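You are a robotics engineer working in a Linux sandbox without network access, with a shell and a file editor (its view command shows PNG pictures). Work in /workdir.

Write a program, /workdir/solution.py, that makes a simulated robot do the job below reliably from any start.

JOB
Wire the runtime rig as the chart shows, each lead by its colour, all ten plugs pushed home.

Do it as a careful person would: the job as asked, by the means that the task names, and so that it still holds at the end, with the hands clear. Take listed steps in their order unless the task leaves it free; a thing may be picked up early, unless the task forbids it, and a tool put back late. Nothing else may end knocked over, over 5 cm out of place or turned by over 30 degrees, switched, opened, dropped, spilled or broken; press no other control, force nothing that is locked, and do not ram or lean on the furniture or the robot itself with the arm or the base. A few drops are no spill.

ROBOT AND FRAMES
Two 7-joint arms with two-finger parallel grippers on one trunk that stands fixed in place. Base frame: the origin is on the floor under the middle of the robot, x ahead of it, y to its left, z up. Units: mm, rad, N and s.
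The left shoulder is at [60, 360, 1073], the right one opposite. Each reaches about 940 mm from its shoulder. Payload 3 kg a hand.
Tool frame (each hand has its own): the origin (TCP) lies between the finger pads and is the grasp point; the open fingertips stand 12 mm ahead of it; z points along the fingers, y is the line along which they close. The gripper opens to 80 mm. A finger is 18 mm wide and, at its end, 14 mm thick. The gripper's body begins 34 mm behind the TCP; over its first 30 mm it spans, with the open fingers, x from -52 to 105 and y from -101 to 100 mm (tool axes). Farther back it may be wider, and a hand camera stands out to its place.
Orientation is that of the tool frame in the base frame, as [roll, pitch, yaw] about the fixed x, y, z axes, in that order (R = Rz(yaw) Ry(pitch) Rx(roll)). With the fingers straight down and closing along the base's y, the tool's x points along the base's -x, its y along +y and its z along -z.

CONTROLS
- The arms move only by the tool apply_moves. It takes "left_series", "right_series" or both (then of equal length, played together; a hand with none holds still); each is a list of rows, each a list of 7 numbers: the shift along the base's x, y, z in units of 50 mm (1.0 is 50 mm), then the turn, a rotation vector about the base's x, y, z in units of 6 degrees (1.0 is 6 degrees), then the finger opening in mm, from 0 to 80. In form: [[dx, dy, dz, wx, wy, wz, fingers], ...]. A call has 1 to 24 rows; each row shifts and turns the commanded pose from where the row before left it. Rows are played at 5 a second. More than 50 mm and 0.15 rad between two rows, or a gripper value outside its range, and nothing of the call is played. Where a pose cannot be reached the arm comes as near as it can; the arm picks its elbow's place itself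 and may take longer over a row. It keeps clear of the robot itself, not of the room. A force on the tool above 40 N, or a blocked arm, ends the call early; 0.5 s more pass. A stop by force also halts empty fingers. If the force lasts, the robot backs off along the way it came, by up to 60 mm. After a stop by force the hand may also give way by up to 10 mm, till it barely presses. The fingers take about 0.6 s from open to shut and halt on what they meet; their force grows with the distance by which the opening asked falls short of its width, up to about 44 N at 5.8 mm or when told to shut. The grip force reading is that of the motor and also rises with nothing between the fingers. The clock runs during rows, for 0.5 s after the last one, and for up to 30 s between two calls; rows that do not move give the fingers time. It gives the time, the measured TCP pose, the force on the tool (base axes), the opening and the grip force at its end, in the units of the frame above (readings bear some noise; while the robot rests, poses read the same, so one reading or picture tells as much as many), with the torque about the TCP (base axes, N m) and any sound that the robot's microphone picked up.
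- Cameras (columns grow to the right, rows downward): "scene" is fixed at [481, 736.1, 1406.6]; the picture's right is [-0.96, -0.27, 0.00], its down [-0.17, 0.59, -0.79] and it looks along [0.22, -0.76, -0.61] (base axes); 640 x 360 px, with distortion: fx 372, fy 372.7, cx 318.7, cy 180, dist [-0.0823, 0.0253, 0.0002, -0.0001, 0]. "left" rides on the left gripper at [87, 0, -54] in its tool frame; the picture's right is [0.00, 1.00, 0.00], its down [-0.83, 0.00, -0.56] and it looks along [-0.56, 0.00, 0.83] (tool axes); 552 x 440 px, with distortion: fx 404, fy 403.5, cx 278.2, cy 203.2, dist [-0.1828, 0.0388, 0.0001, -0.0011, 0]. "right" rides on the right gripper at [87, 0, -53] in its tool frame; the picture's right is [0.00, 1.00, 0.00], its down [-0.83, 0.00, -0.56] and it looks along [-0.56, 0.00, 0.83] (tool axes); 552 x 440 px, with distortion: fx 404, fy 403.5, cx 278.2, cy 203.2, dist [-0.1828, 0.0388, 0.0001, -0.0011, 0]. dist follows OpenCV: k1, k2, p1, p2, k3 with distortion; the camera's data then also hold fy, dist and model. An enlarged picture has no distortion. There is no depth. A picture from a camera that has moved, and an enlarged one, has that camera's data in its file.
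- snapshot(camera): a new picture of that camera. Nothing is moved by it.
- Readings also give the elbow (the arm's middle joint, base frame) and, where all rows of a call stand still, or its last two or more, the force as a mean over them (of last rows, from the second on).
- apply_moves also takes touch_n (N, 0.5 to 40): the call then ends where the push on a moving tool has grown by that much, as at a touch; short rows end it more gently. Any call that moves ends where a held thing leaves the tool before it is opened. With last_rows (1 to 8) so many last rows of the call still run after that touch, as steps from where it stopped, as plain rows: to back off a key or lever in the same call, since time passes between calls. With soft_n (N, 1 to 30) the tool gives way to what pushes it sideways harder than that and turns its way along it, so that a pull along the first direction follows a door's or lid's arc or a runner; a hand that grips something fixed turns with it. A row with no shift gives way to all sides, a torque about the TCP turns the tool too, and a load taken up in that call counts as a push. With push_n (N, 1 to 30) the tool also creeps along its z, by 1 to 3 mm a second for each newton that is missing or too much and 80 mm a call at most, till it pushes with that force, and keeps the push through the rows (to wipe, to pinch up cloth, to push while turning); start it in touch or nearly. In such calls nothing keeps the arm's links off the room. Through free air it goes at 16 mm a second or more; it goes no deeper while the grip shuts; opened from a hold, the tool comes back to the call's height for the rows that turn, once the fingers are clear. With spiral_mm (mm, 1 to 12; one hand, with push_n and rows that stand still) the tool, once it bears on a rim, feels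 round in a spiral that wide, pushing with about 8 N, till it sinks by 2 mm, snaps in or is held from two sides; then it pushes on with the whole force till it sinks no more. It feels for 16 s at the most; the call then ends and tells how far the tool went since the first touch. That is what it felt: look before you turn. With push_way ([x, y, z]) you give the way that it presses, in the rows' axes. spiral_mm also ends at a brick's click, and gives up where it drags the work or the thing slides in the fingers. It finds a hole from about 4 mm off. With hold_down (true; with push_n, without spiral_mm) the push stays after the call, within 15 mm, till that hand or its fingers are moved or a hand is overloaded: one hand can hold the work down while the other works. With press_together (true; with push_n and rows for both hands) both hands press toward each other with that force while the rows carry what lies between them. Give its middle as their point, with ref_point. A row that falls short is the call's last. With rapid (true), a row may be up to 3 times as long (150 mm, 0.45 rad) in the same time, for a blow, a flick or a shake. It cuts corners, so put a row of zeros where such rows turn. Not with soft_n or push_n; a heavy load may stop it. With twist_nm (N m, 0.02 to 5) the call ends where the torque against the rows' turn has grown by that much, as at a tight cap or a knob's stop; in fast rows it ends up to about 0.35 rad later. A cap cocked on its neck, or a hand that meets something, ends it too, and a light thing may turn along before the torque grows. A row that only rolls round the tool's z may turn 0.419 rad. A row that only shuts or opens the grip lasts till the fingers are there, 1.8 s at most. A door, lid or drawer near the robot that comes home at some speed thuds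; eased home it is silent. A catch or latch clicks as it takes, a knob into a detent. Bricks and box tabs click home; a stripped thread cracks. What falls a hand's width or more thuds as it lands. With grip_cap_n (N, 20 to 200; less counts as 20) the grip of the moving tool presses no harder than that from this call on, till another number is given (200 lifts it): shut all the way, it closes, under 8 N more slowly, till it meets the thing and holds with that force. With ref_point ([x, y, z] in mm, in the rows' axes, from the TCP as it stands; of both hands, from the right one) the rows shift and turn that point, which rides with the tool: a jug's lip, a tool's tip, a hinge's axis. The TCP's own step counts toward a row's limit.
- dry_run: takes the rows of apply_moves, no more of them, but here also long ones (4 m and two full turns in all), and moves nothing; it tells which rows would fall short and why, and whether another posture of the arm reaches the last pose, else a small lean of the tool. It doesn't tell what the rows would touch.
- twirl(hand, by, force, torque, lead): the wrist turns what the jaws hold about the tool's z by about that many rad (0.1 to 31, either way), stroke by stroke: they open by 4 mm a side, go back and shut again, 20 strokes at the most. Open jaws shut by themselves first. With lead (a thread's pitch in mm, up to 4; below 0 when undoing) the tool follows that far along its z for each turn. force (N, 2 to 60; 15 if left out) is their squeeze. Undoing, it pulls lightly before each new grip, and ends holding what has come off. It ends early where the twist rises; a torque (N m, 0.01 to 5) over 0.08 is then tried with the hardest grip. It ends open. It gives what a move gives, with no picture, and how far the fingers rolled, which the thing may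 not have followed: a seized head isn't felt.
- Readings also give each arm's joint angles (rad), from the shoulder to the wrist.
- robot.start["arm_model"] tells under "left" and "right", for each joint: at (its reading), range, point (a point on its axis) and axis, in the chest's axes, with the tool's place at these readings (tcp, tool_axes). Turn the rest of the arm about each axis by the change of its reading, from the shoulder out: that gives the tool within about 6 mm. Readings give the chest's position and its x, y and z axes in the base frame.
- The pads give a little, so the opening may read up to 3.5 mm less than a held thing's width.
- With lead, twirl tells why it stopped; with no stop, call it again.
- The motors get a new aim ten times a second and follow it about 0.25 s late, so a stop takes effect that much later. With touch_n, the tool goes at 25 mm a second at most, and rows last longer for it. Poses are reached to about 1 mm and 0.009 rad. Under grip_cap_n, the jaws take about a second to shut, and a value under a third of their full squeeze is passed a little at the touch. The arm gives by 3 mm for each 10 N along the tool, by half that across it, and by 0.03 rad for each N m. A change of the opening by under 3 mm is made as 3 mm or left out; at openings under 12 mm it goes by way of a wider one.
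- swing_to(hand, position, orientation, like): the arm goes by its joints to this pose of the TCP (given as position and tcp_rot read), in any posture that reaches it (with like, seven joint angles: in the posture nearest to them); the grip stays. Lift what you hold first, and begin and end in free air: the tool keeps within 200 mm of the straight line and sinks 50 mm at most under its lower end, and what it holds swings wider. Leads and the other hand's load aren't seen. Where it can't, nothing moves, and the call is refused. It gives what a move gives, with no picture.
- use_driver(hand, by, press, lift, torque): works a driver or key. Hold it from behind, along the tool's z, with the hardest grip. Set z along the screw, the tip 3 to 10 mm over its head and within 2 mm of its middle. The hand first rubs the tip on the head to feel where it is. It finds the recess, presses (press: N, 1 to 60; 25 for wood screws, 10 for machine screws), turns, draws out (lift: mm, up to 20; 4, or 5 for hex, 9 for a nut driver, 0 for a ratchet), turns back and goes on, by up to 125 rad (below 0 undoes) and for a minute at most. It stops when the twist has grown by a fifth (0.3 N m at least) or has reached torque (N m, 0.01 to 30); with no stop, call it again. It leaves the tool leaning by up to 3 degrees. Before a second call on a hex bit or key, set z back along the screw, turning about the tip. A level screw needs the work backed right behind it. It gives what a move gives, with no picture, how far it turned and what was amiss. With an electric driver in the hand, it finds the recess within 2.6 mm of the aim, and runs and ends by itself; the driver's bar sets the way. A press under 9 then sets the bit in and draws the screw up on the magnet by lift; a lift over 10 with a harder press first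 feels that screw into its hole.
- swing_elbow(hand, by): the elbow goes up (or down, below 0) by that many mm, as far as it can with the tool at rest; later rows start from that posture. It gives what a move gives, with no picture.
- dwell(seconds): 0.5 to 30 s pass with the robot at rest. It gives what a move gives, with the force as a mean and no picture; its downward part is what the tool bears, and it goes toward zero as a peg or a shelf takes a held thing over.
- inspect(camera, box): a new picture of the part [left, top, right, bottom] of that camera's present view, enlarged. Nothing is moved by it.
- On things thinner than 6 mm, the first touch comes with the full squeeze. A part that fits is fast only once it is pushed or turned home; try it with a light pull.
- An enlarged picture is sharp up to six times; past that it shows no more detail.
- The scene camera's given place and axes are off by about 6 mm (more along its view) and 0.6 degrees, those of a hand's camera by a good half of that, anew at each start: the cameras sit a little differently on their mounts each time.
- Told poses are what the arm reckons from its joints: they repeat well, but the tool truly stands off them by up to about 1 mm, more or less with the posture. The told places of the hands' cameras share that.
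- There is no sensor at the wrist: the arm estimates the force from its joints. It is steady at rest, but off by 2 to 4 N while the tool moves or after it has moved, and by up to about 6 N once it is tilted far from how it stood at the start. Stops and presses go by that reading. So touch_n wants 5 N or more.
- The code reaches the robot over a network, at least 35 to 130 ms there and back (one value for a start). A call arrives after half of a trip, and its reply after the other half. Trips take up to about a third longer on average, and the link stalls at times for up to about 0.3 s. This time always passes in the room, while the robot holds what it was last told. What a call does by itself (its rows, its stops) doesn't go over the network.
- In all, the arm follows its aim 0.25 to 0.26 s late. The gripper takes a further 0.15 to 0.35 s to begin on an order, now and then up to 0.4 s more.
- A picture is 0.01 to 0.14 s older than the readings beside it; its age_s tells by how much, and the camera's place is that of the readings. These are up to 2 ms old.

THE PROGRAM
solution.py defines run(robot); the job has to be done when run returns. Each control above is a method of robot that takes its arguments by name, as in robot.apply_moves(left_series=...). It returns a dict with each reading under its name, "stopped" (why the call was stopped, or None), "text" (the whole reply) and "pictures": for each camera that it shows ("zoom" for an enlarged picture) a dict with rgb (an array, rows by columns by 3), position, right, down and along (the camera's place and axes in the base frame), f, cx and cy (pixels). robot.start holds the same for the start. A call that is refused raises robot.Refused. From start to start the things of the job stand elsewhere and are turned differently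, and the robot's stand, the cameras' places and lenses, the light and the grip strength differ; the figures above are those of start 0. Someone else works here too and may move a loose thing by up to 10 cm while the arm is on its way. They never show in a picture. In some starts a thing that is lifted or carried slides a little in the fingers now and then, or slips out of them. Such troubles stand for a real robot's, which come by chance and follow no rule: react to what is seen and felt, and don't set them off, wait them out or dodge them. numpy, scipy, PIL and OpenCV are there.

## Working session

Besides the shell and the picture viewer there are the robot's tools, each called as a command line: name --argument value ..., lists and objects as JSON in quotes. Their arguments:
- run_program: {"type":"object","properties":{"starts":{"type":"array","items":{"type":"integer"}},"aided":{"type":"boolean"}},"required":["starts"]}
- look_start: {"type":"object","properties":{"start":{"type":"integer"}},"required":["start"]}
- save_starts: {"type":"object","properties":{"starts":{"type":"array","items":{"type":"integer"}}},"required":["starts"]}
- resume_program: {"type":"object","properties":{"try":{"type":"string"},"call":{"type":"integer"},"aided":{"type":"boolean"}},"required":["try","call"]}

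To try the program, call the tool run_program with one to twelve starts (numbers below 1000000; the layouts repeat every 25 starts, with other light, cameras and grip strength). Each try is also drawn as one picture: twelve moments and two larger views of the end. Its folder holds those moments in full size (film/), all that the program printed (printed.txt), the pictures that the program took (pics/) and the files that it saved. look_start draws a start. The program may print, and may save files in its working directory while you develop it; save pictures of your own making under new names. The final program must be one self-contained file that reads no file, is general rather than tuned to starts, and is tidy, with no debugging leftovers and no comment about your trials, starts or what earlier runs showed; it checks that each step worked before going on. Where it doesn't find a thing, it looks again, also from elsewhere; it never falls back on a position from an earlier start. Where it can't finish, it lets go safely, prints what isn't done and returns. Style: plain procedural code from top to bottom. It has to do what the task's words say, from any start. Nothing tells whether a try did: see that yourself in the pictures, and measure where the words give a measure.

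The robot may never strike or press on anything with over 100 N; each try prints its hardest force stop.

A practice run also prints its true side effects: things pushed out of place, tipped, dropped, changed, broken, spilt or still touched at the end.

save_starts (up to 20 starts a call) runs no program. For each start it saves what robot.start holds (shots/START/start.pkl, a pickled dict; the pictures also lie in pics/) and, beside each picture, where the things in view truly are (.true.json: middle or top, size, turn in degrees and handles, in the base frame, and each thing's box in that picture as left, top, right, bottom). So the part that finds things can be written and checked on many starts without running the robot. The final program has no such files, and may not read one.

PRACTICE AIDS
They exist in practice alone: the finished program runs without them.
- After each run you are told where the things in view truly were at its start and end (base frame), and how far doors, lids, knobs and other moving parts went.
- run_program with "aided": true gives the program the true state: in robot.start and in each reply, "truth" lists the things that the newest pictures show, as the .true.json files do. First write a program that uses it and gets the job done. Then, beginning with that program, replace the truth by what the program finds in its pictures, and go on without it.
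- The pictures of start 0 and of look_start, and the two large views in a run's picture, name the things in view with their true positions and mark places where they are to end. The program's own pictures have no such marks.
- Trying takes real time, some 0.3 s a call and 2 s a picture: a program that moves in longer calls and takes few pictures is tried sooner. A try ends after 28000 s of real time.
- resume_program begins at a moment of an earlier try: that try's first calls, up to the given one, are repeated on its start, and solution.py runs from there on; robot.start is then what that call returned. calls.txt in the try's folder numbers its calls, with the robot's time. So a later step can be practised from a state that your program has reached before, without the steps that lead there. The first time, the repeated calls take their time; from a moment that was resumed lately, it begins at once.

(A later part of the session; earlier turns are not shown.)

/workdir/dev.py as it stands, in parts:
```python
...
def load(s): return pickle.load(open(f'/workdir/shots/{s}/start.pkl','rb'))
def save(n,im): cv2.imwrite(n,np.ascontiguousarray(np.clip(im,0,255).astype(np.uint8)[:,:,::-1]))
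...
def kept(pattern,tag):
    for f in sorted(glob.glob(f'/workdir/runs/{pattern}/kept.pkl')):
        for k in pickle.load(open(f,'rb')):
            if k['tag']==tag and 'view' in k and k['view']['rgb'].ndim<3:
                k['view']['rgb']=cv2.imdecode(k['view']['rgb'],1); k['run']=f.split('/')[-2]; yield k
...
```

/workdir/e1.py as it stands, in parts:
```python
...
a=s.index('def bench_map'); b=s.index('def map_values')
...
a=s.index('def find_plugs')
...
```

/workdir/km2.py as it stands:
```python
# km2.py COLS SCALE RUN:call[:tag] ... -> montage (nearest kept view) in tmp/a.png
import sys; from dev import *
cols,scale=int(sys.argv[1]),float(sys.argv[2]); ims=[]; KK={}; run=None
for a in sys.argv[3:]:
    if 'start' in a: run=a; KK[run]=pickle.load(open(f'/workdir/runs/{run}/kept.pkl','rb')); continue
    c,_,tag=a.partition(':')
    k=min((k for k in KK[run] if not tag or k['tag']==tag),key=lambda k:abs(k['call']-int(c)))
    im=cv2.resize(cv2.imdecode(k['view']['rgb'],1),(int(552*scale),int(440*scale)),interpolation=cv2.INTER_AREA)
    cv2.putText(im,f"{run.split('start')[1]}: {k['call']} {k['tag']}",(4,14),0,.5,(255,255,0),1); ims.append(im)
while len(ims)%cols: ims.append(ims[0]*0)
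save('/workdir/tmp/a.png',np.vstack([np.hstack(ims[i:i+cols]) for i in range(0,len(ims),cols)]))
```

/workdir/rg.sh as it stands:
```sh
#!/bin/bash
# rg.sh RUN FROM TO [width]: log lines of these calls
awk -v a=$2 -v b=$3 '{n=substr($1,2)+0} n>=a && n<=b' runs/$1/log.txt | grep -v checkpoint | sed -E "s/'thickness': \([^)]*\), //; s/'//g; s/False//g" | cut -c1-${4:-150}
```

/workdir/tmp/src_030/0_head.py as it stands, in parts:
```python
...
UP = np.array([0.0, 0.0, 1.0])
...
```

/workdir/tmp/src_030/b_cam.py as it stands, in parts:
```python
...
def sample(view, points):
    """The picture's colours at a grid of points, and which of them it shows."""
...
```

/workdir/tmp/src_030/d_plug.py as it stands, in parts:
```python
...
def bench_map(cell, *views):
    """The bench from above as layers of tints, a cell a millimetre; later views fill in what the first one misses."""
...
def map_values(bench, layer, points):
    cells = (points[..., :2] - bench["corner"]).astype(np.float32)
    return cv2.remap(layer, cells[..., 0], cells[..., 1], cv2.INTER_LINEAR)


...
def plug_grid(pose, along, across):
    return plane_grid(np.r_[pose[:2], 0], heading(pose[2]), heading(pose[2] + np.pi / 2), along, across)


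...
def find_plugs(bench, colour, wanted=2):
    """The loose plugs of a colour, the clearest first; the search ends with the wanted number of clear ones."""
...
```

run_program --starts '[236,237,238,239,240,241,242,243,244,245,246,247]' --aided false

```text
start 236: the program ran to its end; ended at 718 s after 567 calls; force stops 0; side effects: none; picture: runs/030_start236/film.png
truly, at the start (base frame, mm): black lead middle [636.0, 125.0, 743.0]; black plug middle [735.0, 162.0, 746.0], turned -84.0 degrees; black plug middle [734.0, 99.0, 746.0], turned -87.0 degrees; red lead middle [559.0, 343.0, 743.0]; red plug middle [660.0, 320.0, 746.0], turned -121.0 degrees; red plug middle [626.0, 263.0, 746.0], turned -121.0 degrees; yellow lead middle [603.0, 49.0, 743.0]; yellow plug middle [700.0, 45.0, 746.0], turned -111.0 degrees; yellow plug middle [687.0, -9.0, 746.0], turned -109.0 degrees; green lead middle [534.0, -152.0, 743.0]; green plug middle [625.0, -104.0, 746.0], turned -81.0 degrees; green plug middle [636.0, -169.0, 746.0], turned -81.0 degrees; white lead middle [634.0, -100.0, 743.0]; white plug middle [732.0, -69.0, 746.0], turned -91.0 degrees; white plug middle [730.0, -135.0, 746.0], turned -91.0 degrees; runtime logger middle [816.0, -233.0, 795.0], turned -89.0 degrees
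truly, at the end (base frame, mm): black lead middle [684.0, 207.0, 769.0]; black plug middle [759.0, 307.0, 782.0], turned -90.0 degrees; black plug middle [779.0, 118.0, 782.0], turned -90.0 degrees; red lead middle [673.0, 205.0, 763.0]; red plug middle [759.0, 252.0, 782.0], turned -90.0 degrees; red plug middle [778.0, 172.0, 782.0], turned -90.0 degrees; yellow lead middle [681.0, 26.0, 763.0]; yellow plug middle [774.0, 64.0, 781.0], turned -90.0 degrees; yellow plug middle [774.0, -13.0, 782.0], turned -90.0 degrees; green lead middle [685.0, -137.0, 766.0]; green plug middle [776.0, -67.0, 782.0], turned -90.0 degrees; green plug middle [778.0, -205.0, 782.0], turned -89.0 degrees; white lead middle [686.0, -192.0, 765.0]; white plug middle [776.0, -121.0, 782.0], turned -90.0 degrees; white plug middle [778.0, -260.0, 782.0], turned -90.0 degrees; bench supply middle [856.0, 279.0, 795.0], turned -90.0 degrees

start 237: the program ran to its end; ended at 503 s after 396 calls; force stops 0; side effects: none; picture: runs/030_start237/film.png
truly, at the start (base frame, mm): black lead middle [557.0, -6.0, 746.0]; black plug middle [618.0, 73.0, 746.0], turned -54.0 degrees; black plug middle [654.0, 34.0, 747.0], turned -56.0 degrees; red lead middle [562.0, 182.0, 743.0]; red plug middle [635.0, 256.0, 746.0], turned -63.0 degrees; red plug middle [665.0, 197.0, 746.0], turned -63.0 degrees; yellow lead middle [555.0, -26.0, 743.0]; yellow plug middle [658.0, -32.0, 746.0], turned -109.0 degrees; yellow plug middle [629.0, -91.0, 746.0], turned -112.0 degrees; green lead middle [524.0, -275.0, 743.0]; green plug middle [624.0, -298.0, 746.0], turned -122.0 degrees; green plug middle [588.0, -354.0, 746.0], turned -122.0 degrees; white lead middle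 [521.0, -165.0, 743.0]; white plug middle [621.0, -141.0, 746.0], turned -95.0 degrees; white plug middle [615.0, -207.0, 746.0], turned -95.0 degrees; bench supply middle [818.0, 189.0, 795.0], turned -91.0 degrees
truly, at the end (base frame, mm): black lead middle [642.0, 116.0, 768.0]; black plug middle [721.0, 218.0, 782.0], turned -90.0 degrees; black plug middle [729.0, 18.0, 782.0], turned -90.0 degrees; red lead middle [629.0, 116.0, 763.0]; red plug middle [721.0, 163.0, 782.0], turned -91.0 degrees; red plug middle [728.0, 72.0, 782.0], turned -90.0 degrees; yellow lead middle [632.0, -73.0, 764.0]; yellow plug middle [725.0, -36.0, 782.0], turned -90.0 degrees; yellow plug middle [726.0, -112.0, 782.0], turned -91.0 degrees; green lead middle [635.0, -238.0, 768.0]; green plug middle [727.0, -166.0, 782.0], turned -90.0 degrees; green plug middle [727.0, -303.0, 782.0], turned -91.0 degrees; white lead middle [646.0, -258.0, 771.0]; white plug middle [726.0, -220.0, 782.0], turned -90.0 degrees; white plug middle [726.0, -359.0, 782.0], turned -91.0 degrees; fume fan middle [850.0, 480.0, 845.0], turned 180.0 degrees

start 238: the program ran to its end; ended at 635 s after 510 calls; force stops 0; side effects: none; picture: runs/030_start238/film.png
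truly, at the start (base frame, mm): black lead middle [573.0, 101.0, 743.0]; black plug middle [672.0, 133.0, 746.0], turned -91.0 degrees; black plug middle [671.0, 67.0, 746.0], turned -91.0 degrees; red lead middle [504.0, 188.0, 743.0]; red plug middle [589.0, 248.0, 746.0], turned -74.0 degrees; red plug middle [608.0, 184.0, 746.0], turned -74.0 degrees; yellow lead middle [558.0, 6.0, 744.0]; yellow plug middle [657.0, 28.0, 746.0], turned -100.0 degrees; yellow plug middle [645.0, -37.0, 746.0], turned -100.0 degrees; green lead middle [547.0, -272.0, 743.0]; green plug middle [635.0, -219.0, 746.0], turned -78.0 degrees; green plug middle [649.0, -283.0, 746.0], turned -78.0 degrees; white lead middle [452.0, -19.0, 741.0]; white plug middle [554.0, -24.0, 746.0], turned -112.0 degrees; white plug middle [530.0, -86.0, 746.0], turned -112.0 degrees; bench supply middle [825.0, 233.0, 795.0], turned -90.0 degrees
truly, at the end (base frame, mm): black lead middle [643.0, 163.0, 768.0]; black plug middle [727.0, 261.0, 782.0], turned -89.0 degrees; black plug middle [728.0, 68.0, 782.0], turned -90.0 degrees; red lead middle [632.0, 163.0, 763.0]; red plug middle [728.0, 205.0, 782.0], turned -90.0 degrees; red plug middle [729.0, 122.0, 782.0], turned -90.0 degrees; yellow lead middle [633.0, -30.0, 766.0]; yellow plug middle [725.0, 13.0, 782.0], turned -90.0 degrees; yellow plug middle [725.0, -63.0, 782.0], turned -90.0 degrees; green lead middle [639.0, -202.0, 765.0]; green plug middle [725.0, -117.0, 782.0], turned -89.0 degrees; green plug middle [727.0, -254.0, 782.0], turned -90.0 degrees; white lead middle [637.0, -230.0, 766.0]; white plug middle [727.0, -171.0, 782.0], turned -90.0 degrees; white plug middle [727.0, -310.0, 782.0], turned -91.0 degrees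; fume fan middle [850.0, 530.0, 845.0], turned 180.0 degrees

start 239: the program ran to its end; ended at 617 s after 520 calls; force stops 0; side effects: none; picture: runs/030_start239/film.png
truly, at the start (base frame, mm): black lead middle [615.0, 163.0, 743.0]; black plug middle [707.0, 211.0, 746.0], turned -81.0 degrees; black plug middle [717.0, 146.0, 746.0], turned -81.0 degrees; red lead middle [604.0, 280.0, 743.0]; red plug middle [681.0, 351.0, 746.0], turned -65.0 degrees; red plug middle [708.0, 291.0, 746.0], turned -65.0 degrees; yellow lead middle [580.0, -23.0, 743.0]; yellow plug middle [646.0, 53.0, 746.0], turned -60.0 degrees; yellow plug middle [679.0, -4.0, 746.0], turned -60.0 degrees; green lead middle [608.0, -225.0, 743.0]; green plug middle [709.0, -236.0, 746.0], turned -115.0 degrees; green plug middle [683.0, -298.0, 746.0], turned -116.0 degrees; white lead middle [641.0, -193.0, 744.0]; white plug middle [696.0, -106.0, 746.0], turned -51.0 degrees; white plug middle [736.0, -157.0, 746.0], turned -51.0 degrees; runtime logger middle [850.0, -232.0, 795.0], turned -90.0 degrees
truly, at the end (base frame, mm): black lead middle [679.0, 208.0, 768.0]; black plug middle [746.0, 314.0, 782.0], turned -87.0 degrees; black plug middle [778.0, 118.0, 782.0], turned -90.0 degrees; red lead middle [670.0, 203.0, 764.0]; red plug middle [750.0, 258.0, 782.0], turned -87.0 degrees; red plug middle [779.0, 171.0, 782.0], turned -90.0 degrees; yellow lead middle [682.0, 25.0, 764.0]; yellow plug middle [775.0, 63.0, 782.0], turned -89.0 degrees; yellow plug middle [775.0, -13.0, 782.0], turned -90.0 degrees; green lead middle [688.0, -145.0, 765.0]; green plug middle [777.0, -67.0, 782.0], turned -90.0 degrees; green plug middle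 [777.0, -204.0, 782.0], turned -90.0 degrees; white lead middle [690.0, -179.0, 762.0]; white plug middle [778.0, -121.0, 782.0], turned -90.0 degrees; white plug middle [778.0, -260.0, 782.0], turned -90.0 degrees; bench supply middle [846.0, 292.0, 795.0], turned -87.0 degrees

start 240: the program ran to its end; ended at 548 s after 437 calls; force stops 0; side effects: none; picture: runs/030_start240/film.png
truly, at the start (base frame, mm): black lead middle [605.0, 44.0, 743.0]; black plug middle [707.0, 65.0, 746.0], turned -97.0 degrees; black plug middle [698.0, 0.0, 746.0], turned -97.0 degrees; red lead middle [612.0, 139.0, 743.0]; red plug middle [698.0, 197.0, 746.0], turned -75.0 degrees; red plug middle [716.0, 133.0, 746.0], turned -75.0 degrees; yellow lead middle [609.0, -145.0, 743.0]; yellow plug middle [696.0, -95.0, 746.0], turned -79.0 degrees; yellow plug middle [708.0, -159.0, 746.0], turned -79.0 degrees; green lead middle [570.0, -345.0, 743.0]; green plug middle [671.0, -327.0, 746.0], turned -99.0 degrees; green plug middle [661.0, -392.0, 746.0], turned -99.0 degrees; white lead middle [522.0, -137.0, 743.0]; white plug middle [625.0, -132.0, 746.0], turned -106.0 degrees; white plug middle [607.0, -195.0, 746.0], turned -106.0 degrees
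truly, at the end (base frame, mm): black lead middle [693.0, 63.0, 767.0]; black plug middle [778.0, 161.0, 782.0], turned -90.0 degrees; black plug middle [778.0, -32.0, 782.0], turned -90.0 degrees; red lead middle [682.0, 64.0, 764.0]; red plug middle [777.0, 105.0, 782.0], turned -90.0 degrees; red plug middle [778.0, 22.0, 782.0], turned -90.0 degrees; yellow lead middle [681.0, -126.0, 764.0]; yellow plug middle [774.0, -86.0, 781.0], turned -91.0 degrees; yellow plug middle [775.0, -163.0, 782.0], turned -90.0 degrees; green lead middle [685.0, -285.0, 766.0]; green plug middle [777.0, -217.0, 782.0], turned -90.0 degrees; green plug middle [777.0, -354.0, 782.0], turned -90.0 degrees; white lead middle [686.0, -341.0, 764.0]; white plug middle [777.0, -272.0, 782.0], turned -89.0 degrees; white plug middle [777.0, -410.0, 782.0], turned -90.0 degrees; fume fan middle [900.0, 430.0, 845.0], turned 180.0 degrees

start 241: the program ran to its end; ended at 1755 s after 1216 calls; force stops 0; side effects: none; picture: runs/030_start241/film.png
truly, at the start (base frame, mm): black lead middle [582.0, 164.0, 743.0]; black plug middle [682.0, 192.0, 746.0], turned -93.0 degrees; black plug middle [679.0, 126.0, 746.0], turned -93.0 degrees; red lead middle [601.0, 337.0, 743.0]; red plug middle [705.0, 347.0, 746.0], turned -103.0 degrees; red plug middle [690.0, 282.0, 746.0], turned -103.0 degrees; yellow lead middle [564.0, 31.0, 744.0]; yellow plug middle [666.0, 49.0, 746.0], turned -98.0 degrees; yellow plug middle [651.0, -17.0, 747.0], turned -99.0 degrees; green lead middle [554.0, -197.0, 743.0]; green plug middle [652.0, -167.0, 746.0], turned -92.0 degrees; green plug middle [650.0, -233.0, 746.0], turned -92.0 degrees; white lead middle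 [641.0, -14.0, 743.0]; white plug middle [743.0, -7.0, 746.0], turned -106.0 degrees; white plug middle [726.0, -71.0, 746.0], turned -104.0 degrees; runtime logger middle [828.0, -235.0, 795.0], turned -95.0 degrees
truly, at the end (base frame, mm): black lead middle [682.0, 200.0, 766.0]; black plug middle [757.0, 307.0, 782.0], turned -72.0 degrees; black plug middle [778.0, 117.0, 782.0], turned -90.0 degrees; red lead middle [680.0, 201.0, 764.0]; red plug middle [772.0, 254.0, 782.0], turned -73.0 degrees; red plug middle [778.0, 171.0, 782.0], turned -90.0 degrees; yellow lead middle [682.0, 26.0, 762.0]; yellow plug middle [775.0, 63.0, 782.0], turned -90.0 degrees; yellow plug middle [774.0, -13.0, 781.0], turned -89.0 degrees; green lead middle [687.0, -136.0, 764.0]; green plug middle [777.0, -67.0, 782.0], turned -90.0 degrees; green plug middle [778.0, -208.0, 782.0], turned -90.0 degrees; white lead middle [744.0, -235.0, 781.0]; white plug middle [777.0, -264.0, 782.0], turned -90.0 degrees; white plug middle [673.0, -158.0, 746.0], turned 6.0 degrees; bench supply middle [859.0, 309.0, 795.0], turned -73.0 degrees
Not done: the white lead is not plugged into TEMP on the sphere.

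start 242: the program ran to its end; ended at 630 s after 517 calls; force stops 0; side effects: none; picture: runs/030_start242/film.png
truly, at the start (base frame, mm): black lead middle [556.0, 45.0, 743.0]; black plug middle [657.0, 69.0, 746.0], turned -95.0 degrees; black plug middle [651.0, 3.0, 746.0], turned -95.0 degrees; red lead middle [571.0, 195.0, 743.0]; red plug middle [670.0, 225.0, 746.0], turned -92.0 degrees; red plug middle [668.0, 159.0, 746.0], turned -92.0 degrees; yellow lead middle [564.0, -95.0, 744.0]; yellow plug middle [657.0, -55.0, 746.0], turned -84.0 degrees; yellow plug middle [662.0, -119.0, 747.0], turned -89.0 degrees; green lead middle [502.0, -447.0, 743.0]; green plug middle [572.0, -371.0, 746.0], turned -61.0 degrees; green plug middle [604.0, -429.0, 746.0], turned -61.0 degrees; white lead middle [584.0, -145.0, 743.0]; white plug middle [682.0, -177.0, 746.0], turned -126.0 degrees; white plug middle [642.0, -229.0, 746.0], turned -126.0 degrees; runtime logger middle [800.0, -382.0, 795.0], turned -90.0 degrees
truly, at the end (base frame, mm): black lead middle [637.0, 60.0, 767.0]; black plug middle [714.0, 162.0, 782.0], turned -88.0 degrees; black plug middle [728.0, -33.0, 782.0], turned -91.0 degrees; red lead middle [626.0, 59.0, 763.0]; red plug middle [714.0, 106.0, 782.0], turned -89.0 degrees; red plug middle [728.0, 21.0, 782.0], turned -90.0 degrees; yellow lead middle [632.0, -124.0, 765.0]; yellow plug middle [725.0, -87.0, 782.0], turned -91.0 degrees; yellow plug middle [725.0, -162.0, 782.0], turned -90.0 degrees; green lead middle [635.0, -286.0, 765.0]; green plug middle [727.0, -216.0, 781.0], turned -91.0 degrees; green plug middle [726.0, -355.0, 782.0], turned -90.0 degrees; white lead middle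 [636.0, -341.0, 765.0]; white plug middle [727.0, -270.0, 782.0], turned -90.0 degrees; white plug middle [727.0, -411.0, 782.0], turned -90.0 degrees; fume fan rotor middle [850.0, 434.0, 862.0], turned to 0.0 degrees (shut 0.0, open 360.0)
truly, parts that move: fume fan rotor turns from 0 (shut) to 360 (open) degrees: 0 at the start, 0 to 0 on the way, 0 at the end

start 243: the program ran to its end; ended at 539 s after 441 calls; force stops 0; side effects: none; picture: runs/030_start243/film.png
truly, at the start (base frame, mm): black lead middle [579.0, 7.0, 743.0]; black plug middle [666.0, 63.0, 746.0], turned -76.0 degrees; black plug middle [682.0, -1.0, 746.0], turned -76.0 degrees; red lead middle [559.0, 126.0, 743.0]; red plug middle [645.0, 184.0, 746.0], turned -74.0 degrees; red plug middle [663.0, 121.0, 746.0], turned -74.0 degrees; yellow lead middle [576.0, -140.0, 743.0]; yellow plug middle [651.0, -71.0, 746.0], turned -66.0 degrees; yellow plug middle [677.0, -132.0, 746.0], turned -66.0 degrees; green lead middle [612.0, -399.0, 743.0]; green plug middle [709.0, -366.0, 746.0], turned -90.0 degrees; green plug middle [709.0, -432.0, 746.0], turned -90.0 degrees; white lead middle [588.0, -298.0, 743.0]; white plug middle [670.0, -237.0, 746.0], turned -72.0 degrees; white plug middle [691.0, -300.0, 746.0], turned -72.0 degrees; runtime logger middle [850.0, -382.0, 795.0], turned -90.0 degrees
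truly, at the end (base frame, mm): black lead middle [687.0, 57.0, 767.0]; black plug middle [769.0, 155.0, 782.0], turned -86.0 degrees; black plug middle [778.0, -32.0, 782.0], turned -91.0 degrees; red lead middle [680.0, 57.0, 764.0]; red plug middle [774.0, 99.0, 782.0], turned -86.0 degrees; red plug middle [778.0, 22.0, 782.0], turned -90.0 degrees; yellow lead middle [682.0, -125.0, 765.0]; yellow plug middle [775.0, -86.0, 782.0], turned -90.0 degrees; yellow plug middle [776.0, -162.0, 782.0], turned -90.0 degrees; green lead middle [688.0, -293.0, 763.0]; green plug middle [777.0, -216.0, 782.0], turned -90.0 degrees; green plug middle [777.0, -354.0, 782.0], turned -90.0 degrees; white lead middle [693.0, -325.0, 763.0]; white plug middle [777.0, -270.0, 782.0], turned -90.0 degrees; white plug middle [778.0, -410.0, 782.0], turned -91.0 degrees; scrap tray middle [635.0, 525.0, 773.0], turned -90.0 degrees

start 244: the program ran to its end; ended at 681 s after 537 calls; force stops 0; side effects: none; picture: runs/030_start244/film.png
truly, at the start (base frame, mm): black lead middle [538.0, 132.0, 744.0]; black plug middle [637.0, 166.0, 746.0], turned -94.0 degrees; black plug middle [633.0, 101.0, 746.0], turned -94.0 degrees; red lead middle [434.0, 123.0, 743.0]; red plug middle [522.0, 180.0, 746.0], turned -76.0 degrees; red plug middle [538.0, 116.0, 746.0], turned -76.0 degrees; yellow lead middle [508.0, 40.0, 743.0]; yellow plug middle [609.0, 28.0, 746.0], turned -116.0 degrees; yellow plug middle [580.0, -31.0, 746.0], turned -116.0 degrees; green lead middle [413.0, -255.0, 742.0]; green plug middle [516.0, -247.0, 746.0], turned -105.0 degrees; green plug middle [499.0, -311.0, 746.0], turned -104.0 degrees; white lead middle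 [467.0, -81.0, 743.0]; white plug middle [569.0, -93.0, 746.0], turned -116.0 degrees; white plug middle [540.0, -153.0, 746.0], turned -116.0 degrees; bench supply middle [775.0, 233.0, 795.0], turned -90.0 degrees
truly, at the end (base frame, mm): black lead middle [592.0, 161.0, 770.0]; black plug middle [678.0, 261.0, 782.0], turned -89.0 degrees; black plug middle [677.0, 68.0, 782.0], turned -91.0 degrees; red lead middle [581.0, 163.0, 764.0]; red plug middle [676.0, 205.0, 782.0], turned -90.0 degrees; red plug middle [677.0, 122.0, 782.0], turned -90.0 degrees; yellow lead middle [580.0, -24.0, 764.0]; yellow plug middle [673.0, 14.0, 782.0], turned -90.0 degrees; yellow plug middle [673.0, -63.0, 782.0], turned -90.0 degrees; green lead middle [586.0, -183.0, 767.0]; green plug middle [677.0, -117.0, 782.0], turned -90.0 degrees; green plug middle [677.0, -254.0, 782.0], turned -90.0 degrees; white lead middle [586.0, -241.0, 764.0]; white plug middle [677.0, -171.0, 782.0], turned -90.0 degrees; white plug middle [677.0, -310.0, 782.0], turned -90.0 degrees; fume fan middle [800.0, 530.0, 845.0], turned 180.0 degrees

start 245: the program ran to its end; ended at 689 s after 566 calls; force stops 0; side effects: none; picture: runs/030_start245/film.png
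truly, at the start (base frame, mm): black lead middle [539.0, 126.0, 744.0]; black plug middle [639.0, 97.0, 746.0], turned -123.0 degrees; black plug middle [601.0, 43.0, 746.0], turned -125.0 degrees; red lead middle [532.0, 204.0, 744.0]; red plug middle [624.0, 253.0, 746.0], turned -81.0 degrees; red plug middle [634.0, 189.0, 746.0], turned -80.0 degrees; yellow lead middle [544.0, -72.0, 743.0]; yellow plug middle [643.0, -50.0, 746.0], turned -96.0 degrees; yellow plug middle [635.0, -115.0, 746.0], turned -96.0 degrees; green lead middle [531.0, -314.0, 743.0]; green plug middle [630.0, -284.0, 746.0], turned -92.0 degrees; green plug middle [627.0, -350.0, 746.0], turned -92.0 degrees; white lead middle [571.0, -184.0, 743.0]; white plug middle [667.0, -147.0, 746.0], turned -88.0 degrees; white plug middle [669.0, -213.0, 746.0], turned -88.0 degrees; bench supply middle [801.0, 190.0, 795.0], turned -89.0 degrees
truly, at the end (base frame, mm): black lead middle [646.0, 115.0, 773.0]; black plug middle [730.0, 218.0, 782.0], turned -89.0 degrees; black plug middle [728.0, 17.0, 782.0], turned -90.0 degrees; red lead middle [633.0, 116.0, 764.0]; red plug middle [729.0, 162.0, 782.0], turned -90.0 degrees; red plug middle [728.0, 71.0, 782.0], turned -90.0 degrees; yellow lead middle [632.0, -73.0, 763.0]; yellow plug middle [725.0, -36.0, 782.0], turned -91.0 degrees; yellow plug middle [725.0, -112.0, 781.0], turned -91.0 degrees; green lead middle [638.0, -247.0, 769.0]; green plug middle [727.0, -166.0, 782.0], turned -90.0 degrees; green plug middle [728.0, -303.0, 782.0], turned -90.0 degrees; white lead middle [639.0, -272.0, 766.0]; white plug middle [726.0, -220.0, 782.0], turned -91.0 degrees; white plug middle [726.0, -359.0, 782.0], turned -91.0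 degrees; fume fan middle [850.0, 480.0, 845.0], turned 180.0 degrees

start 246: the program ran to its end; ended at 732 s after 575 calls; force stops 0; side effects: none; picture: runs/030_start246/film.png
truly, at the start (base frame, mm): black lead middle [527.0, 207.0, 743.0]; black plug middle [631.0, 208.0, 746.0], turned -108.0 degrees; black plug middle [610.0, 145.0, 746.0], turned -108.0 degrees; red lead middle [556.0, 349.0, 743.0]; red plug middle [660.0, 355.0, 746.0], turned -105.0 degrees; red plug middle [643.0, 292.0, 746.0], turned -105.0 degrees; yellow lead middle [528.0, -19.0, 743.0]; yellow plug middle [609.0, 41.0, 746.0], turned -73.0 degrees; yellow plug middle [629.0, -23.0, 746.0], turned -73.0 degrees; green lead middle [528.0, -289.0, 743.0]; green plug middle [590.0, -208.0, 746.0], turned -56.0 degrees; green plug middle [627.0, -263.0, 746.0], turned -56.0 degrees; white lead middle [590.0, -97.0, 743.0]; white plug middle [687.0, -63.0, 746.0], turned -89.0 degrees; white plug middle [688.0, -129.0, 746.0], turned -89.0 degrees; runtime logger middle [768.0, -233.0, 795.0], turned -90.0 degrees
truly, at the end (base frame, mm): black lead middle [643.0, 213.0, 768.0]; black plug middle [728.0, 311.0, 782.0], turned -89.0 degrees; black plug middle [728.0, 118.0, 782.0], turned -90.0 degrees; red lead middle [632.0, 213.0, 763.0]; red plug middle [727.0, 255.0, 782.0], turned -90.0 degrees; red plug middle [728.0, 171.0, 782.0], turned -90.0 degrees; yellow lead middle [631.0, 25.0, 764.0]; yellow plug middle [725.0, 64.0, 782.0], turned -90.0 degrees; yellow plug middle [724.0, -13.0, 782.0], turned -90.0 degrees; green lead middle [635.0, -137.0, 767.0]; green plug middle [726.0, -67.0, 782.0], turned -90.0 degrees; green plug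 middle [728.0, -205.0, 782.0], turned -90.0 degrees; white lead middle [638.0, -202.0, 766.0]; white plug middle [726.0, -121.0, 782.0], turned -90.0 degrees; white plug middle [727.0, -261.0, 782.0], turned -90.0 degrees; bench supply middle [825.0, 283.0, 795.0], turned -90.0 degrees

start 247: the program ran to its end; ended at 572 s after 465 calls; force stops 0; side effects: none; picture: runs/030_start247/film.png
truly, at the start (base frame, mm): black lead middle [612.0, 84.0, 743.0]; black plug middle [716.0, 88.0, 746.0], turned -107.0 degrees; black plug middle [697.0, 25.0, 746.0], turned -107.0 degrees; red lead middle [615.0, 214.0, 743.0]; red plug middle [719.0, 222.0, 746.0], turned -104.0 degrees; red plug middle [703.0, 158.0, 746.0], turned -104.0 degrees; yellow lead middle [643.0, -96.0, 743.0]; yellow plug middle [734.0, -56.0, 746.0], turned -82.0 degrees; yellow plug middle [743.0, -122.0, 746.0], turned -82.0 degrees; green lead middle [567.0, -323.0, 743.0]; green plug middle [668.0, -305.0, 746.0], turned -99.0 degrees; green plug middle [658.0, -370.0, 746.0], turned -99.0 degrees; white lead middle [563.0, -207.0, 743.0]; white plug middle [639.0, -137.0, 746.0], turned -66.0 degrees; white plug middle [665.0, -198.0, 746.0], turned -66.0 degrees; bench supply middle [872.0, 191.0, 795.0], turned -87.0 degrees
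truly, at the end (base frame, mm): black lead middle [691.0, 112.0, 767.0]; black plug middle [773.0, 214.0, 782.0], turned -87.0 degrees; black plug middle [777.0, 17.0, 782.0], turned -90.0 degrees; red lead middle [681.0, 113.0, 763.0]; red plug middle [776.0, 158.0, 782.0], turned -87.0 degrees; red plug middle [777.0, 71.0, 782.0], turned -90.0 degrees; yellow lead middle [682.0, -69.0, 765.0]; yellow plug middle [776.0, -37.0, 782.0], turned -90.0 degrees; yellow plug middle [775.0, -113.0, 782.0], turned -90.0 degrees; green lead middle [688.0, -249.0, 766.0]; green plug middle [777.0, -167.0, 782.0], turned -90.0 degrees; green plug middle [776.0, -304.0, 782.0], turned -90.0 degrees; white lead middle [688.0, -277.0, 764.0]; white plug middle [776.0, -221.0, 782.0], turned -90.0 degrees; white plug middle [778.0, -360.0, 782.0], turned -91.0 degrees; fume fan middle [900.0, 480.0, 845.0], turned 180.0 degrees
```

```bash
cd /workdir; python3 ev.py '030*'; grep -h "!!" runs/030*/log.txt | cut -c1-160;  ./rg.sh 030_start241 290 760 190 | grep -v "push\|seated\|lettering\|down \|shut " | head -90
```

```text
030:236 Sb Sb Sb r r b Tb(250) <b y y w w Tg(461) <g Tg(520) g 
030:237 r r b b y y w w g g 
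030:238 Sb Sb Sb r r b b y y Sg w w g Tg(445) ~X(463) g 
030:239 Sb r r b b y y Sg w w <g g 
030:240 r r b b y y w Tw(284) w Tg(342) <g Tg(393) <g 
030:241 r r b b Sw y y ?X(324) ?X(342) Rw(368) * ?X(401) Sw?X(432) * ?X(466) Sw?X(497) * ?X(531) * Sw?X(565) * Tw(611) g g * ?X(752) * ?X(780) * Sw?X(809) * ?X(837) * Sw ?X(895) <w Rw(966) Sw Rw(1008) Sw~< Tw~(1068) Tw~(1086) Tw~(1103) Tw~(1120) Tw~(1137) Tw~(1154) Tw~(1171) 
030:242 Sb r r Sy b b Sw y y w w #X(428) g ~g 
030:243 r r b <b y y Sg w w g Rg~(394) g 
030:244 Sb r r b b y y w w <g ~X(425) ~X(440) ~X(455) Sg Tg(491) g 
030:245 Sb Sb Sb r r @@pb Tb(269) <b y y w w X(487) g g 
030:246 r r b b y y w w ~X(396) g ~X(472) ~X(492) ~X(510) Tg(526) g 
030:247 Sb r r b b y y w w g Tg(404) Tg(419) <g 
[290] foreign 0.0 [np.int32(3), np.int32(3)]
[291] shoulder [ 25.5 -1.1 -11.5] true []
[291] socket (sphere, LED) [789.2 -13.2 782. ] [788.8 -66.9 -0.4] [] force [-1.1, -0.2, 1.0]
[304] left [-0.7, 0.0, 0.0]
[304] PLUGGED yellow (sphere, LED) 375.5
[315] seek white -38 [[720.4, -103.7, -63.0, 69.1], [728.9, -82.1, -34.5, 57.1]] true []
[320] seek white 52 [[721.2, -105.7, -62.1, 70.0], [729.4, -83.3, -34.7, 65.1]] true []
[320] plan white (logger, CH 2) 0.0 [[721.2, -105.7, -62.1, 70.0]] None
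[320] plan white (sphere, TEMP) 5.1 [[729.4, -83.3, -34.7, 65.1]] {tilt: 0.77, back: 23.0, skew: 0.35, opening: 24.76, cost: 7.79, roll: 0.0, hand: right}
[324] close [[717.7, -103.0, -62.3, 75.9]] true []
[324] replan None
[324] MISS
[328] seek white -106 [[720.5, -102.7, -63.5, 68.3], [729.1, -81.5, -34.5, 49.2]] true []
[332] seek white -16 [[720.1, -103.6, -62.6, 71.7], [728.5, -81.9, -34.5, 57.8]] true []
[339] seek white -196 [[720.2, -101.5, -63.4, 69.3], [728.6, -80.7, -34.6, 50.4]] true []
[339] plan white (logger, CH 2) 0.0 [[720.1, -103.6, -62.6, 71.7]] None
[339] plan white (sphere, TEMP) 5.2 [[728.5, -81.9, -34.5, 57.8]] {tilt: 0.66, back: 20.0, skew: 0.56, opening: 30.72, cost: 13.73, roll: 0.0, hand: right}
[342] close [] true []
[342] replan None
[342] MISS
[346] seek white -104 [[721.0, -103.3, -63.4, 67.4], [729.5, -82.0, -34.3, 44.5]] true []
[350] seek white -14 [[719.9, -103.8, -62.7, 71.7], [728.4, -82.1, -34.4, 53.3]] true []
[357] seek white -194 [[720.4, -101.6, -63.3, 69.0], [728.9, -80.6, -34.1, 45.0]] true []
[357] plan white (logger, CH 2) 0.0 [[719.9, -103.8, -62.7, 71.7]] None
[357] plan white (sphere, TEMP) 5.1 [[728.4, -82.1, -34.4, 53.3]] {tilt: 0.56, back: 20.0, skew: 0.56, opening: 30.72, cost: 19.09, roll: 0.0, hand: right}
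[357] DRAG white [[719.9, -103.8, -62.7, 71.7]] {tilt: 0.77, back: 15.0, skew: 0.0, rise: 0.0, opening: 0.0, pull: [-65.0, 0.0], cost: 9.91, hand: right}
[365] dragged [-64.9  0.4  1.5] 
[368] MISS
[372] seek white -82 [] true []
[377] seek white 8 [[662.2, -89.4, -82.7, 52.2]] true []
[386] seek white -172 [] true []
[391] seek white -82 [] true []
[395] BOX SEARCH logger []
[398] seek white -82 [[661.7, -86.0, -80.1, 54.4]] true []
[398] plan white (sphere, TEMP) 0.0 [[661.7, -86.0, -80.1, 54.4]] {tilt: 0.56, back: 20.0, skew: -0.17, opening: 26.84, cost: 6.32, roll: 0.0, hand: right}
[401] close [] true []
[401] replan None
[401] MISS
[405] seek white -86 [] true []
[410] seek white 4 [[662.2, -89.7, -82.6, 48.4]] true []
[420] seek white -176 [[662.0, -87.3, -82.9, 48.1]] true []
[425] seek white -86 [] true []
[429] seek white -86 [[661.2, -85.5, -81.7, 55.1]] true []
[429] plan white (sphere, TEMP) 0.0 [[661.2, -85.5, -81.7, 55.1]] {tilt: 0.56, back: 20.0, skew: -0.17, opening: 26.84, cost: 15.19, roll: 0.0, hand: right}
[429] SHIFT white [[661.2, -85.5, -81.7, 55.1]] {tilt: 0.38, back: 4.0, skew: 0.0, opening: 23.5, cost: 1.84, hand: right, aim: [691.0, -112.0, 756.0]}
[432] close [] true []
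[432] replan None
[432] MISS
[436] seek white -85 [] true []
[441] seek white 5 [[662.4, -89.7, -82.8, 45.6]] true []
[451] seek white -175 [[661.8, -86.3, -83.1, 45.9]] true []
[456] seek white -85 [] true []
[460] BOX SEARCH logger []
[463] seek white -85 [[661.2, -86.2, -81.7, 52.4]] true []
[463] plan white (sphere, TEMP) 0.0 [[661.2, -86.2, -81.7, 52.4]] {tilt: 0.66, back: 20.0, skew: -0.17, opening: 26.84, cost: 11.85, roll: 0.0, hand: right}
[466] close [] true []
[466] replan None
[466] MISS
[470] seek white -86 [] true []
[475] seek white 4 [[662.3, -89.6, -82.7, 40.1]] true []
[485] seek white -176 [[661.4, -85.6, -82.8, 41.3]] true []
[490] seek white -86 [] true []
[494] seek white -86 [[661.1, -85.6, -81.9, 47.5]] true []
[494] plan white (sphere, TEMP) 0.0 [[661.1, -85.6, -81.9, 47.5]] {tilt: 0.77, back: 23.0, skew: 0.56, opening: 30.72, cost: 19.73, roll: 0.0, hand: right}
[494] SHIFT white [[661.1, -85.6, -81.9, 47.5]] {tilt: 0.0, back: 4.0, skew: 0.0, opening: 23.5, cost: 7.88, hand: right, aim: [673.0, -112.0, 753.0]}
[497] close [] true []
[497] replan None
[497] MISS
[501] seek white -86 [] true []
[506] seek white 4 [] true []
[516] seek white -176 [] true []
[521] seek white -86 [] true []
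[525] BOX SEARCH logger []
[528] seek white -86 [[661.1, -85.5, -81.6, 45.7]] true []
[528] plan white (sphere, TEMP) 0.0 [[661.1, -85.5, -81.6, 45.7]] {tilt: 0.56, back: 20.0, skew: -0.17, opening: 26.84, cost: 19.65, roll: 0.0, hand: right}
[531] close [] true []
[531] replan None
[531] MISS
[535] seek white -86 [] true []
[540] seek white 4 [[662.5, -90.3, -82.6, 32.8]] true []
[550] seek white -176 [] true []
[555] seek white -86 [] true []
[559] BOX SEARCH logger []
[562] seek white -86 [[661.2, -85.8, -81.6, 41.0]] true []
[562] plan white (sphere, TEMP) 0.0 [[661.2, -85.8, -81.6, 41.0]] {tilt: 0.77, back: 23.0, skew: 0.56, opening: 30.72, cost: 24.45, roll: 0.0, hand: right}
[562] SHIFT white [[661.2, -85.8, -81.6, 41.0]] {tilt: 0.77, back: 36.0, skew: 0.35, opening: 24.76, cost: 13.45, hand: right, aim: [659.0, -112.0, 756.0]}
[565] close [] true []
[565] replan None
[565] MISS
[569] seek white -86 [] true []
```

```bash
cd /workdir; python3 km2.py 4 0.7 030_start241 207:lanes 315:seek 324:close 342:close 372:seek 377:seek 401:close 432:close 497:close 611:seek 752:close 837:close 895:close 955:seek 975:seek 1000:seek 1025:seek 1060:seek 1110:seek 1200:final
```

```text
(no output)
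```

View /workdir/tmp/a.png

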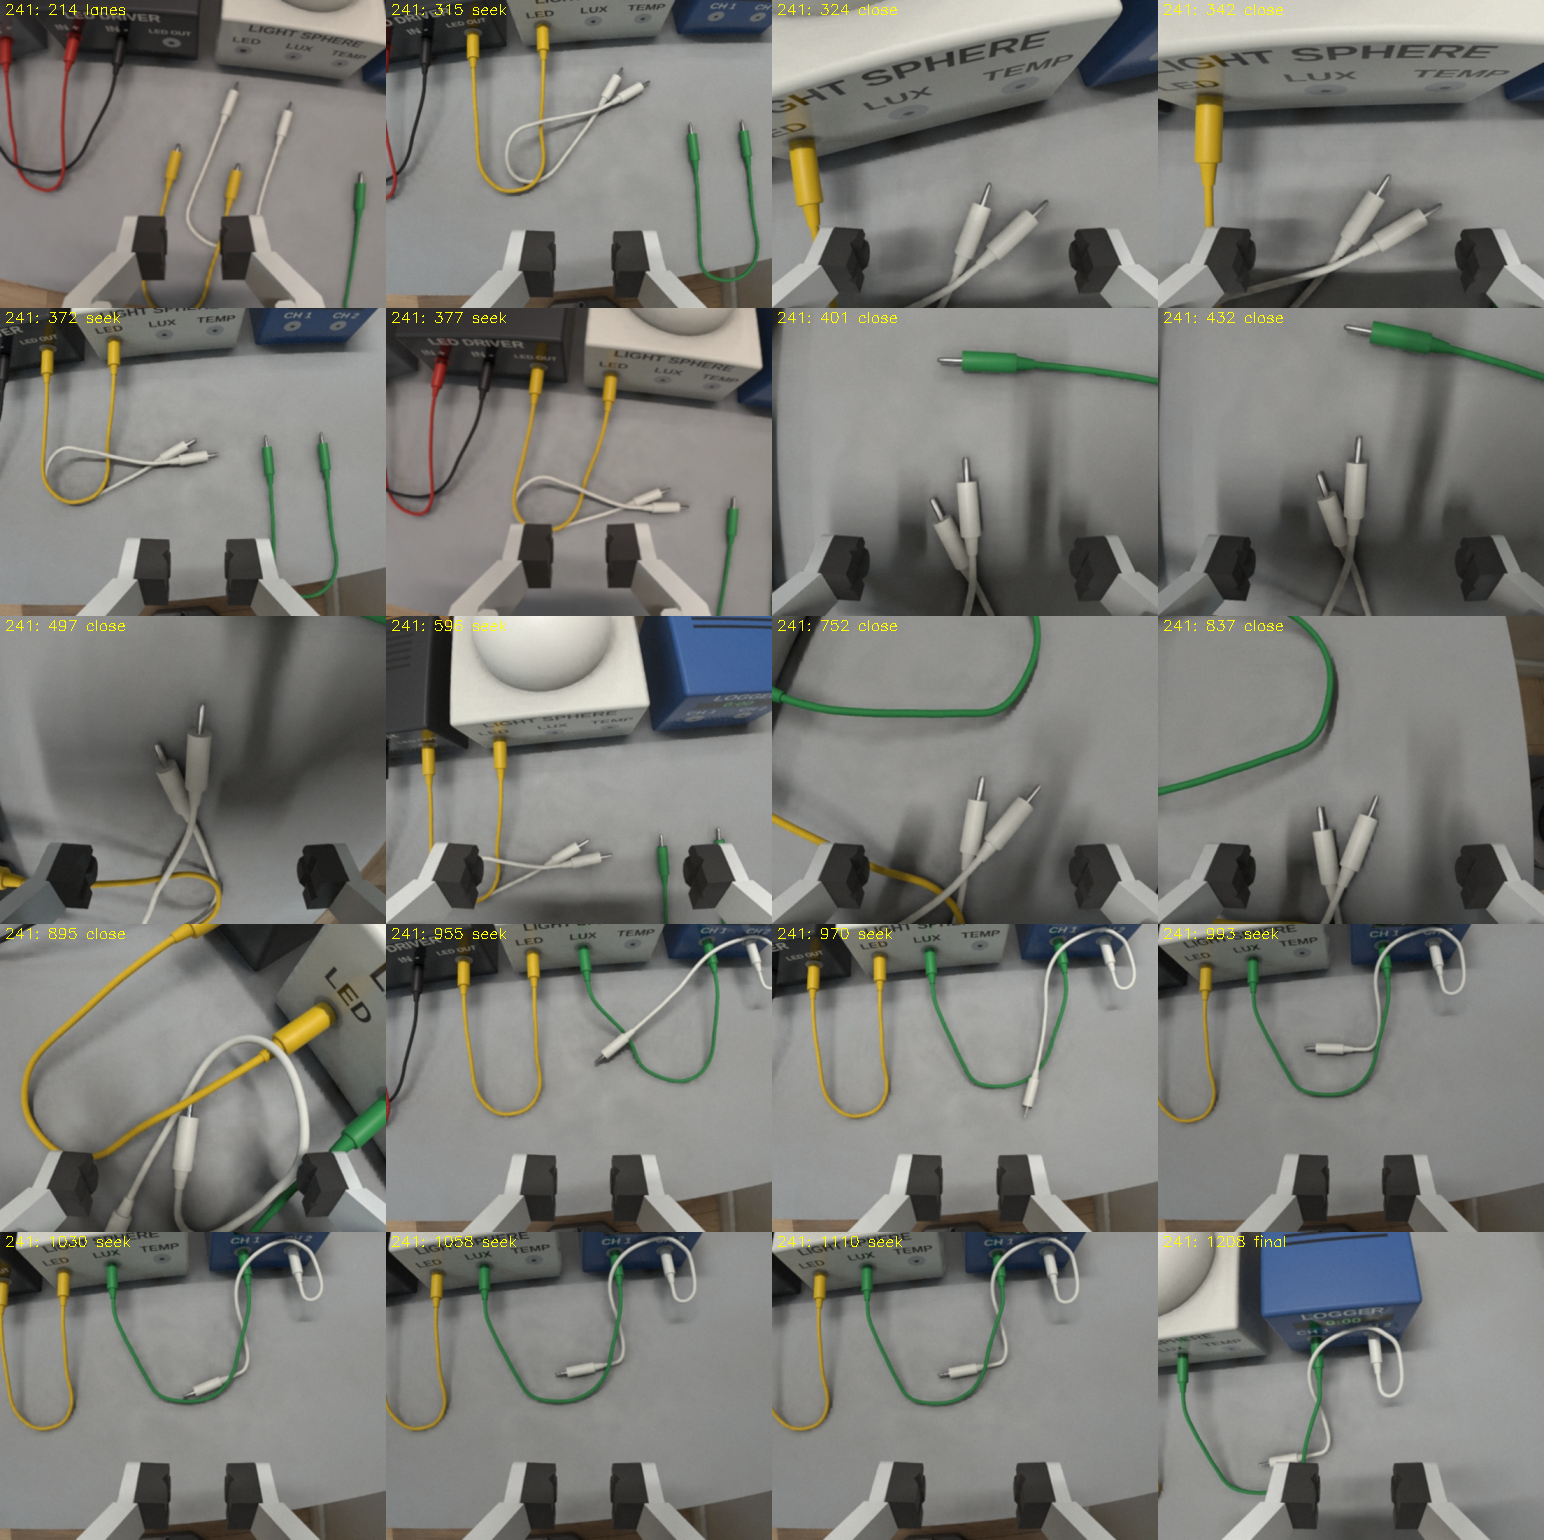

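```bash
cd /workdir; cat > t56.py <<'EOF'
# t56.py RUN call... : white layer + best fits
import sys; from dev import *
import dev
run=sys.argv[1]; K=pickle.load(open(f'runs/{run}/kept.pkl','rb')); rows=[]
dec=lambda v: dict(v,rgb=cv2.imdecode(v['rgb'],1))
fits=[]; _f=dev.fit_plug
def spy(*a):
    r=_f(*a); fits.append(r); return r
dev.fit_plug=spy
for c in sys.argv[2:]:
    k=min((k for k in K if k['tag'] in('close','seek')),key=lambda k:abs(k['call']-int(c)))
    v=dec(k['view']); b=bench_map(k['cell'],v,*map(dec,k.get('more',[]))); fits.clear(); P=find_plugs(b,k['colour'])
    print(k['call'],k['tag'],len(P),[(*np.round(p['pose']*[1,1,57.3]).astype(int).tolist(),round(float(p['likeness']),2),len(p['course'])) for p in fits])
    cen=max(fits,key=lambda p:p['likeness'])['pose'] if fits else np.r_[v['tool'][0][:2],0]
    g=plug_grid(cen,np.arange(-60,40,.5),np.arange(-40,40,.5))
    im=sample(v,g+UP*746)[0]; L=[np.dstack([255*map_values(b,b[n],g)]*3) for n in (k['colour'],'crisp '+k['colour'])]
    rows.append(np.hstack([im]+L)[::-1])
while len(rows)%2: rows.append(rows[0]*0)
save('/workdir/tmp/a.png',np.vstack([np.hstack(rows[i:i+2]) for i in range(0,len(rows),2)]))
EOF
python3 t56.py 030_start241 324 342 372 386 401 432 497 752 837 895
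```

```text
324 close 1 [(718, -103, -62, 0.76, 5), (716, -100, 118, 0.4, 0), (718, -103, -62, 0.76, 5), (726, -81, -35, 0.48, 2), (724, -80, 143, 0.28, 0)]
342 close 0 [(722, -78, 141, 0.3, 0), (726, -81, -35, 0.52, 5)]
372 seek 0 [(661, -83, 98, 0.3, 0), (662, -88, -84, 0.48, 28), (668, -59, 118, 0.26, 0), (670, -63, -61, 0.46, 12)]
386 seek 0 [(661, -82, 98, 0.33, 0), (662, -88, -83, 0.5, 23), (670, -62, -61, 0.49, 11), (667, -57, 118, 0.32, 1)]
401 close 0 [(660, -82, 98, 0.32, 0), (661, -85, -83, 0.41, 6), (669, -63, -61, 0.32, 0), (668, -62, 117, 0.28, 0)]
432 close 0 [(660, -82, 98, 0.36, 0), (660, -84, -83, 0.5, 9), (669, -63, -60, 0.51, 6), (668, -61, 118, 0.31, 0)]
497 close 0 [(660, -81, 97, 0.45, 1), (660, -83, -84, 0.53, 0)]
752 close 0 [(622, -43, 71, 0.4, 0), (621, -44, -110, 0.52, 8), (641, -35, 98, 0.28, 0), (640, -35, -80, 0.42, 3)]
837 close 0 [(641, -34, 95, 0.35, 0), (640, -35, -79, 0.36, 0), (622, -44, -110, 0.5, 2), (622, -42, 71, 0.33, 0)]
895 close 0 [(696, -26, 47, 0.6, 0), (693, -29, -134, 0.67, 13)]
```

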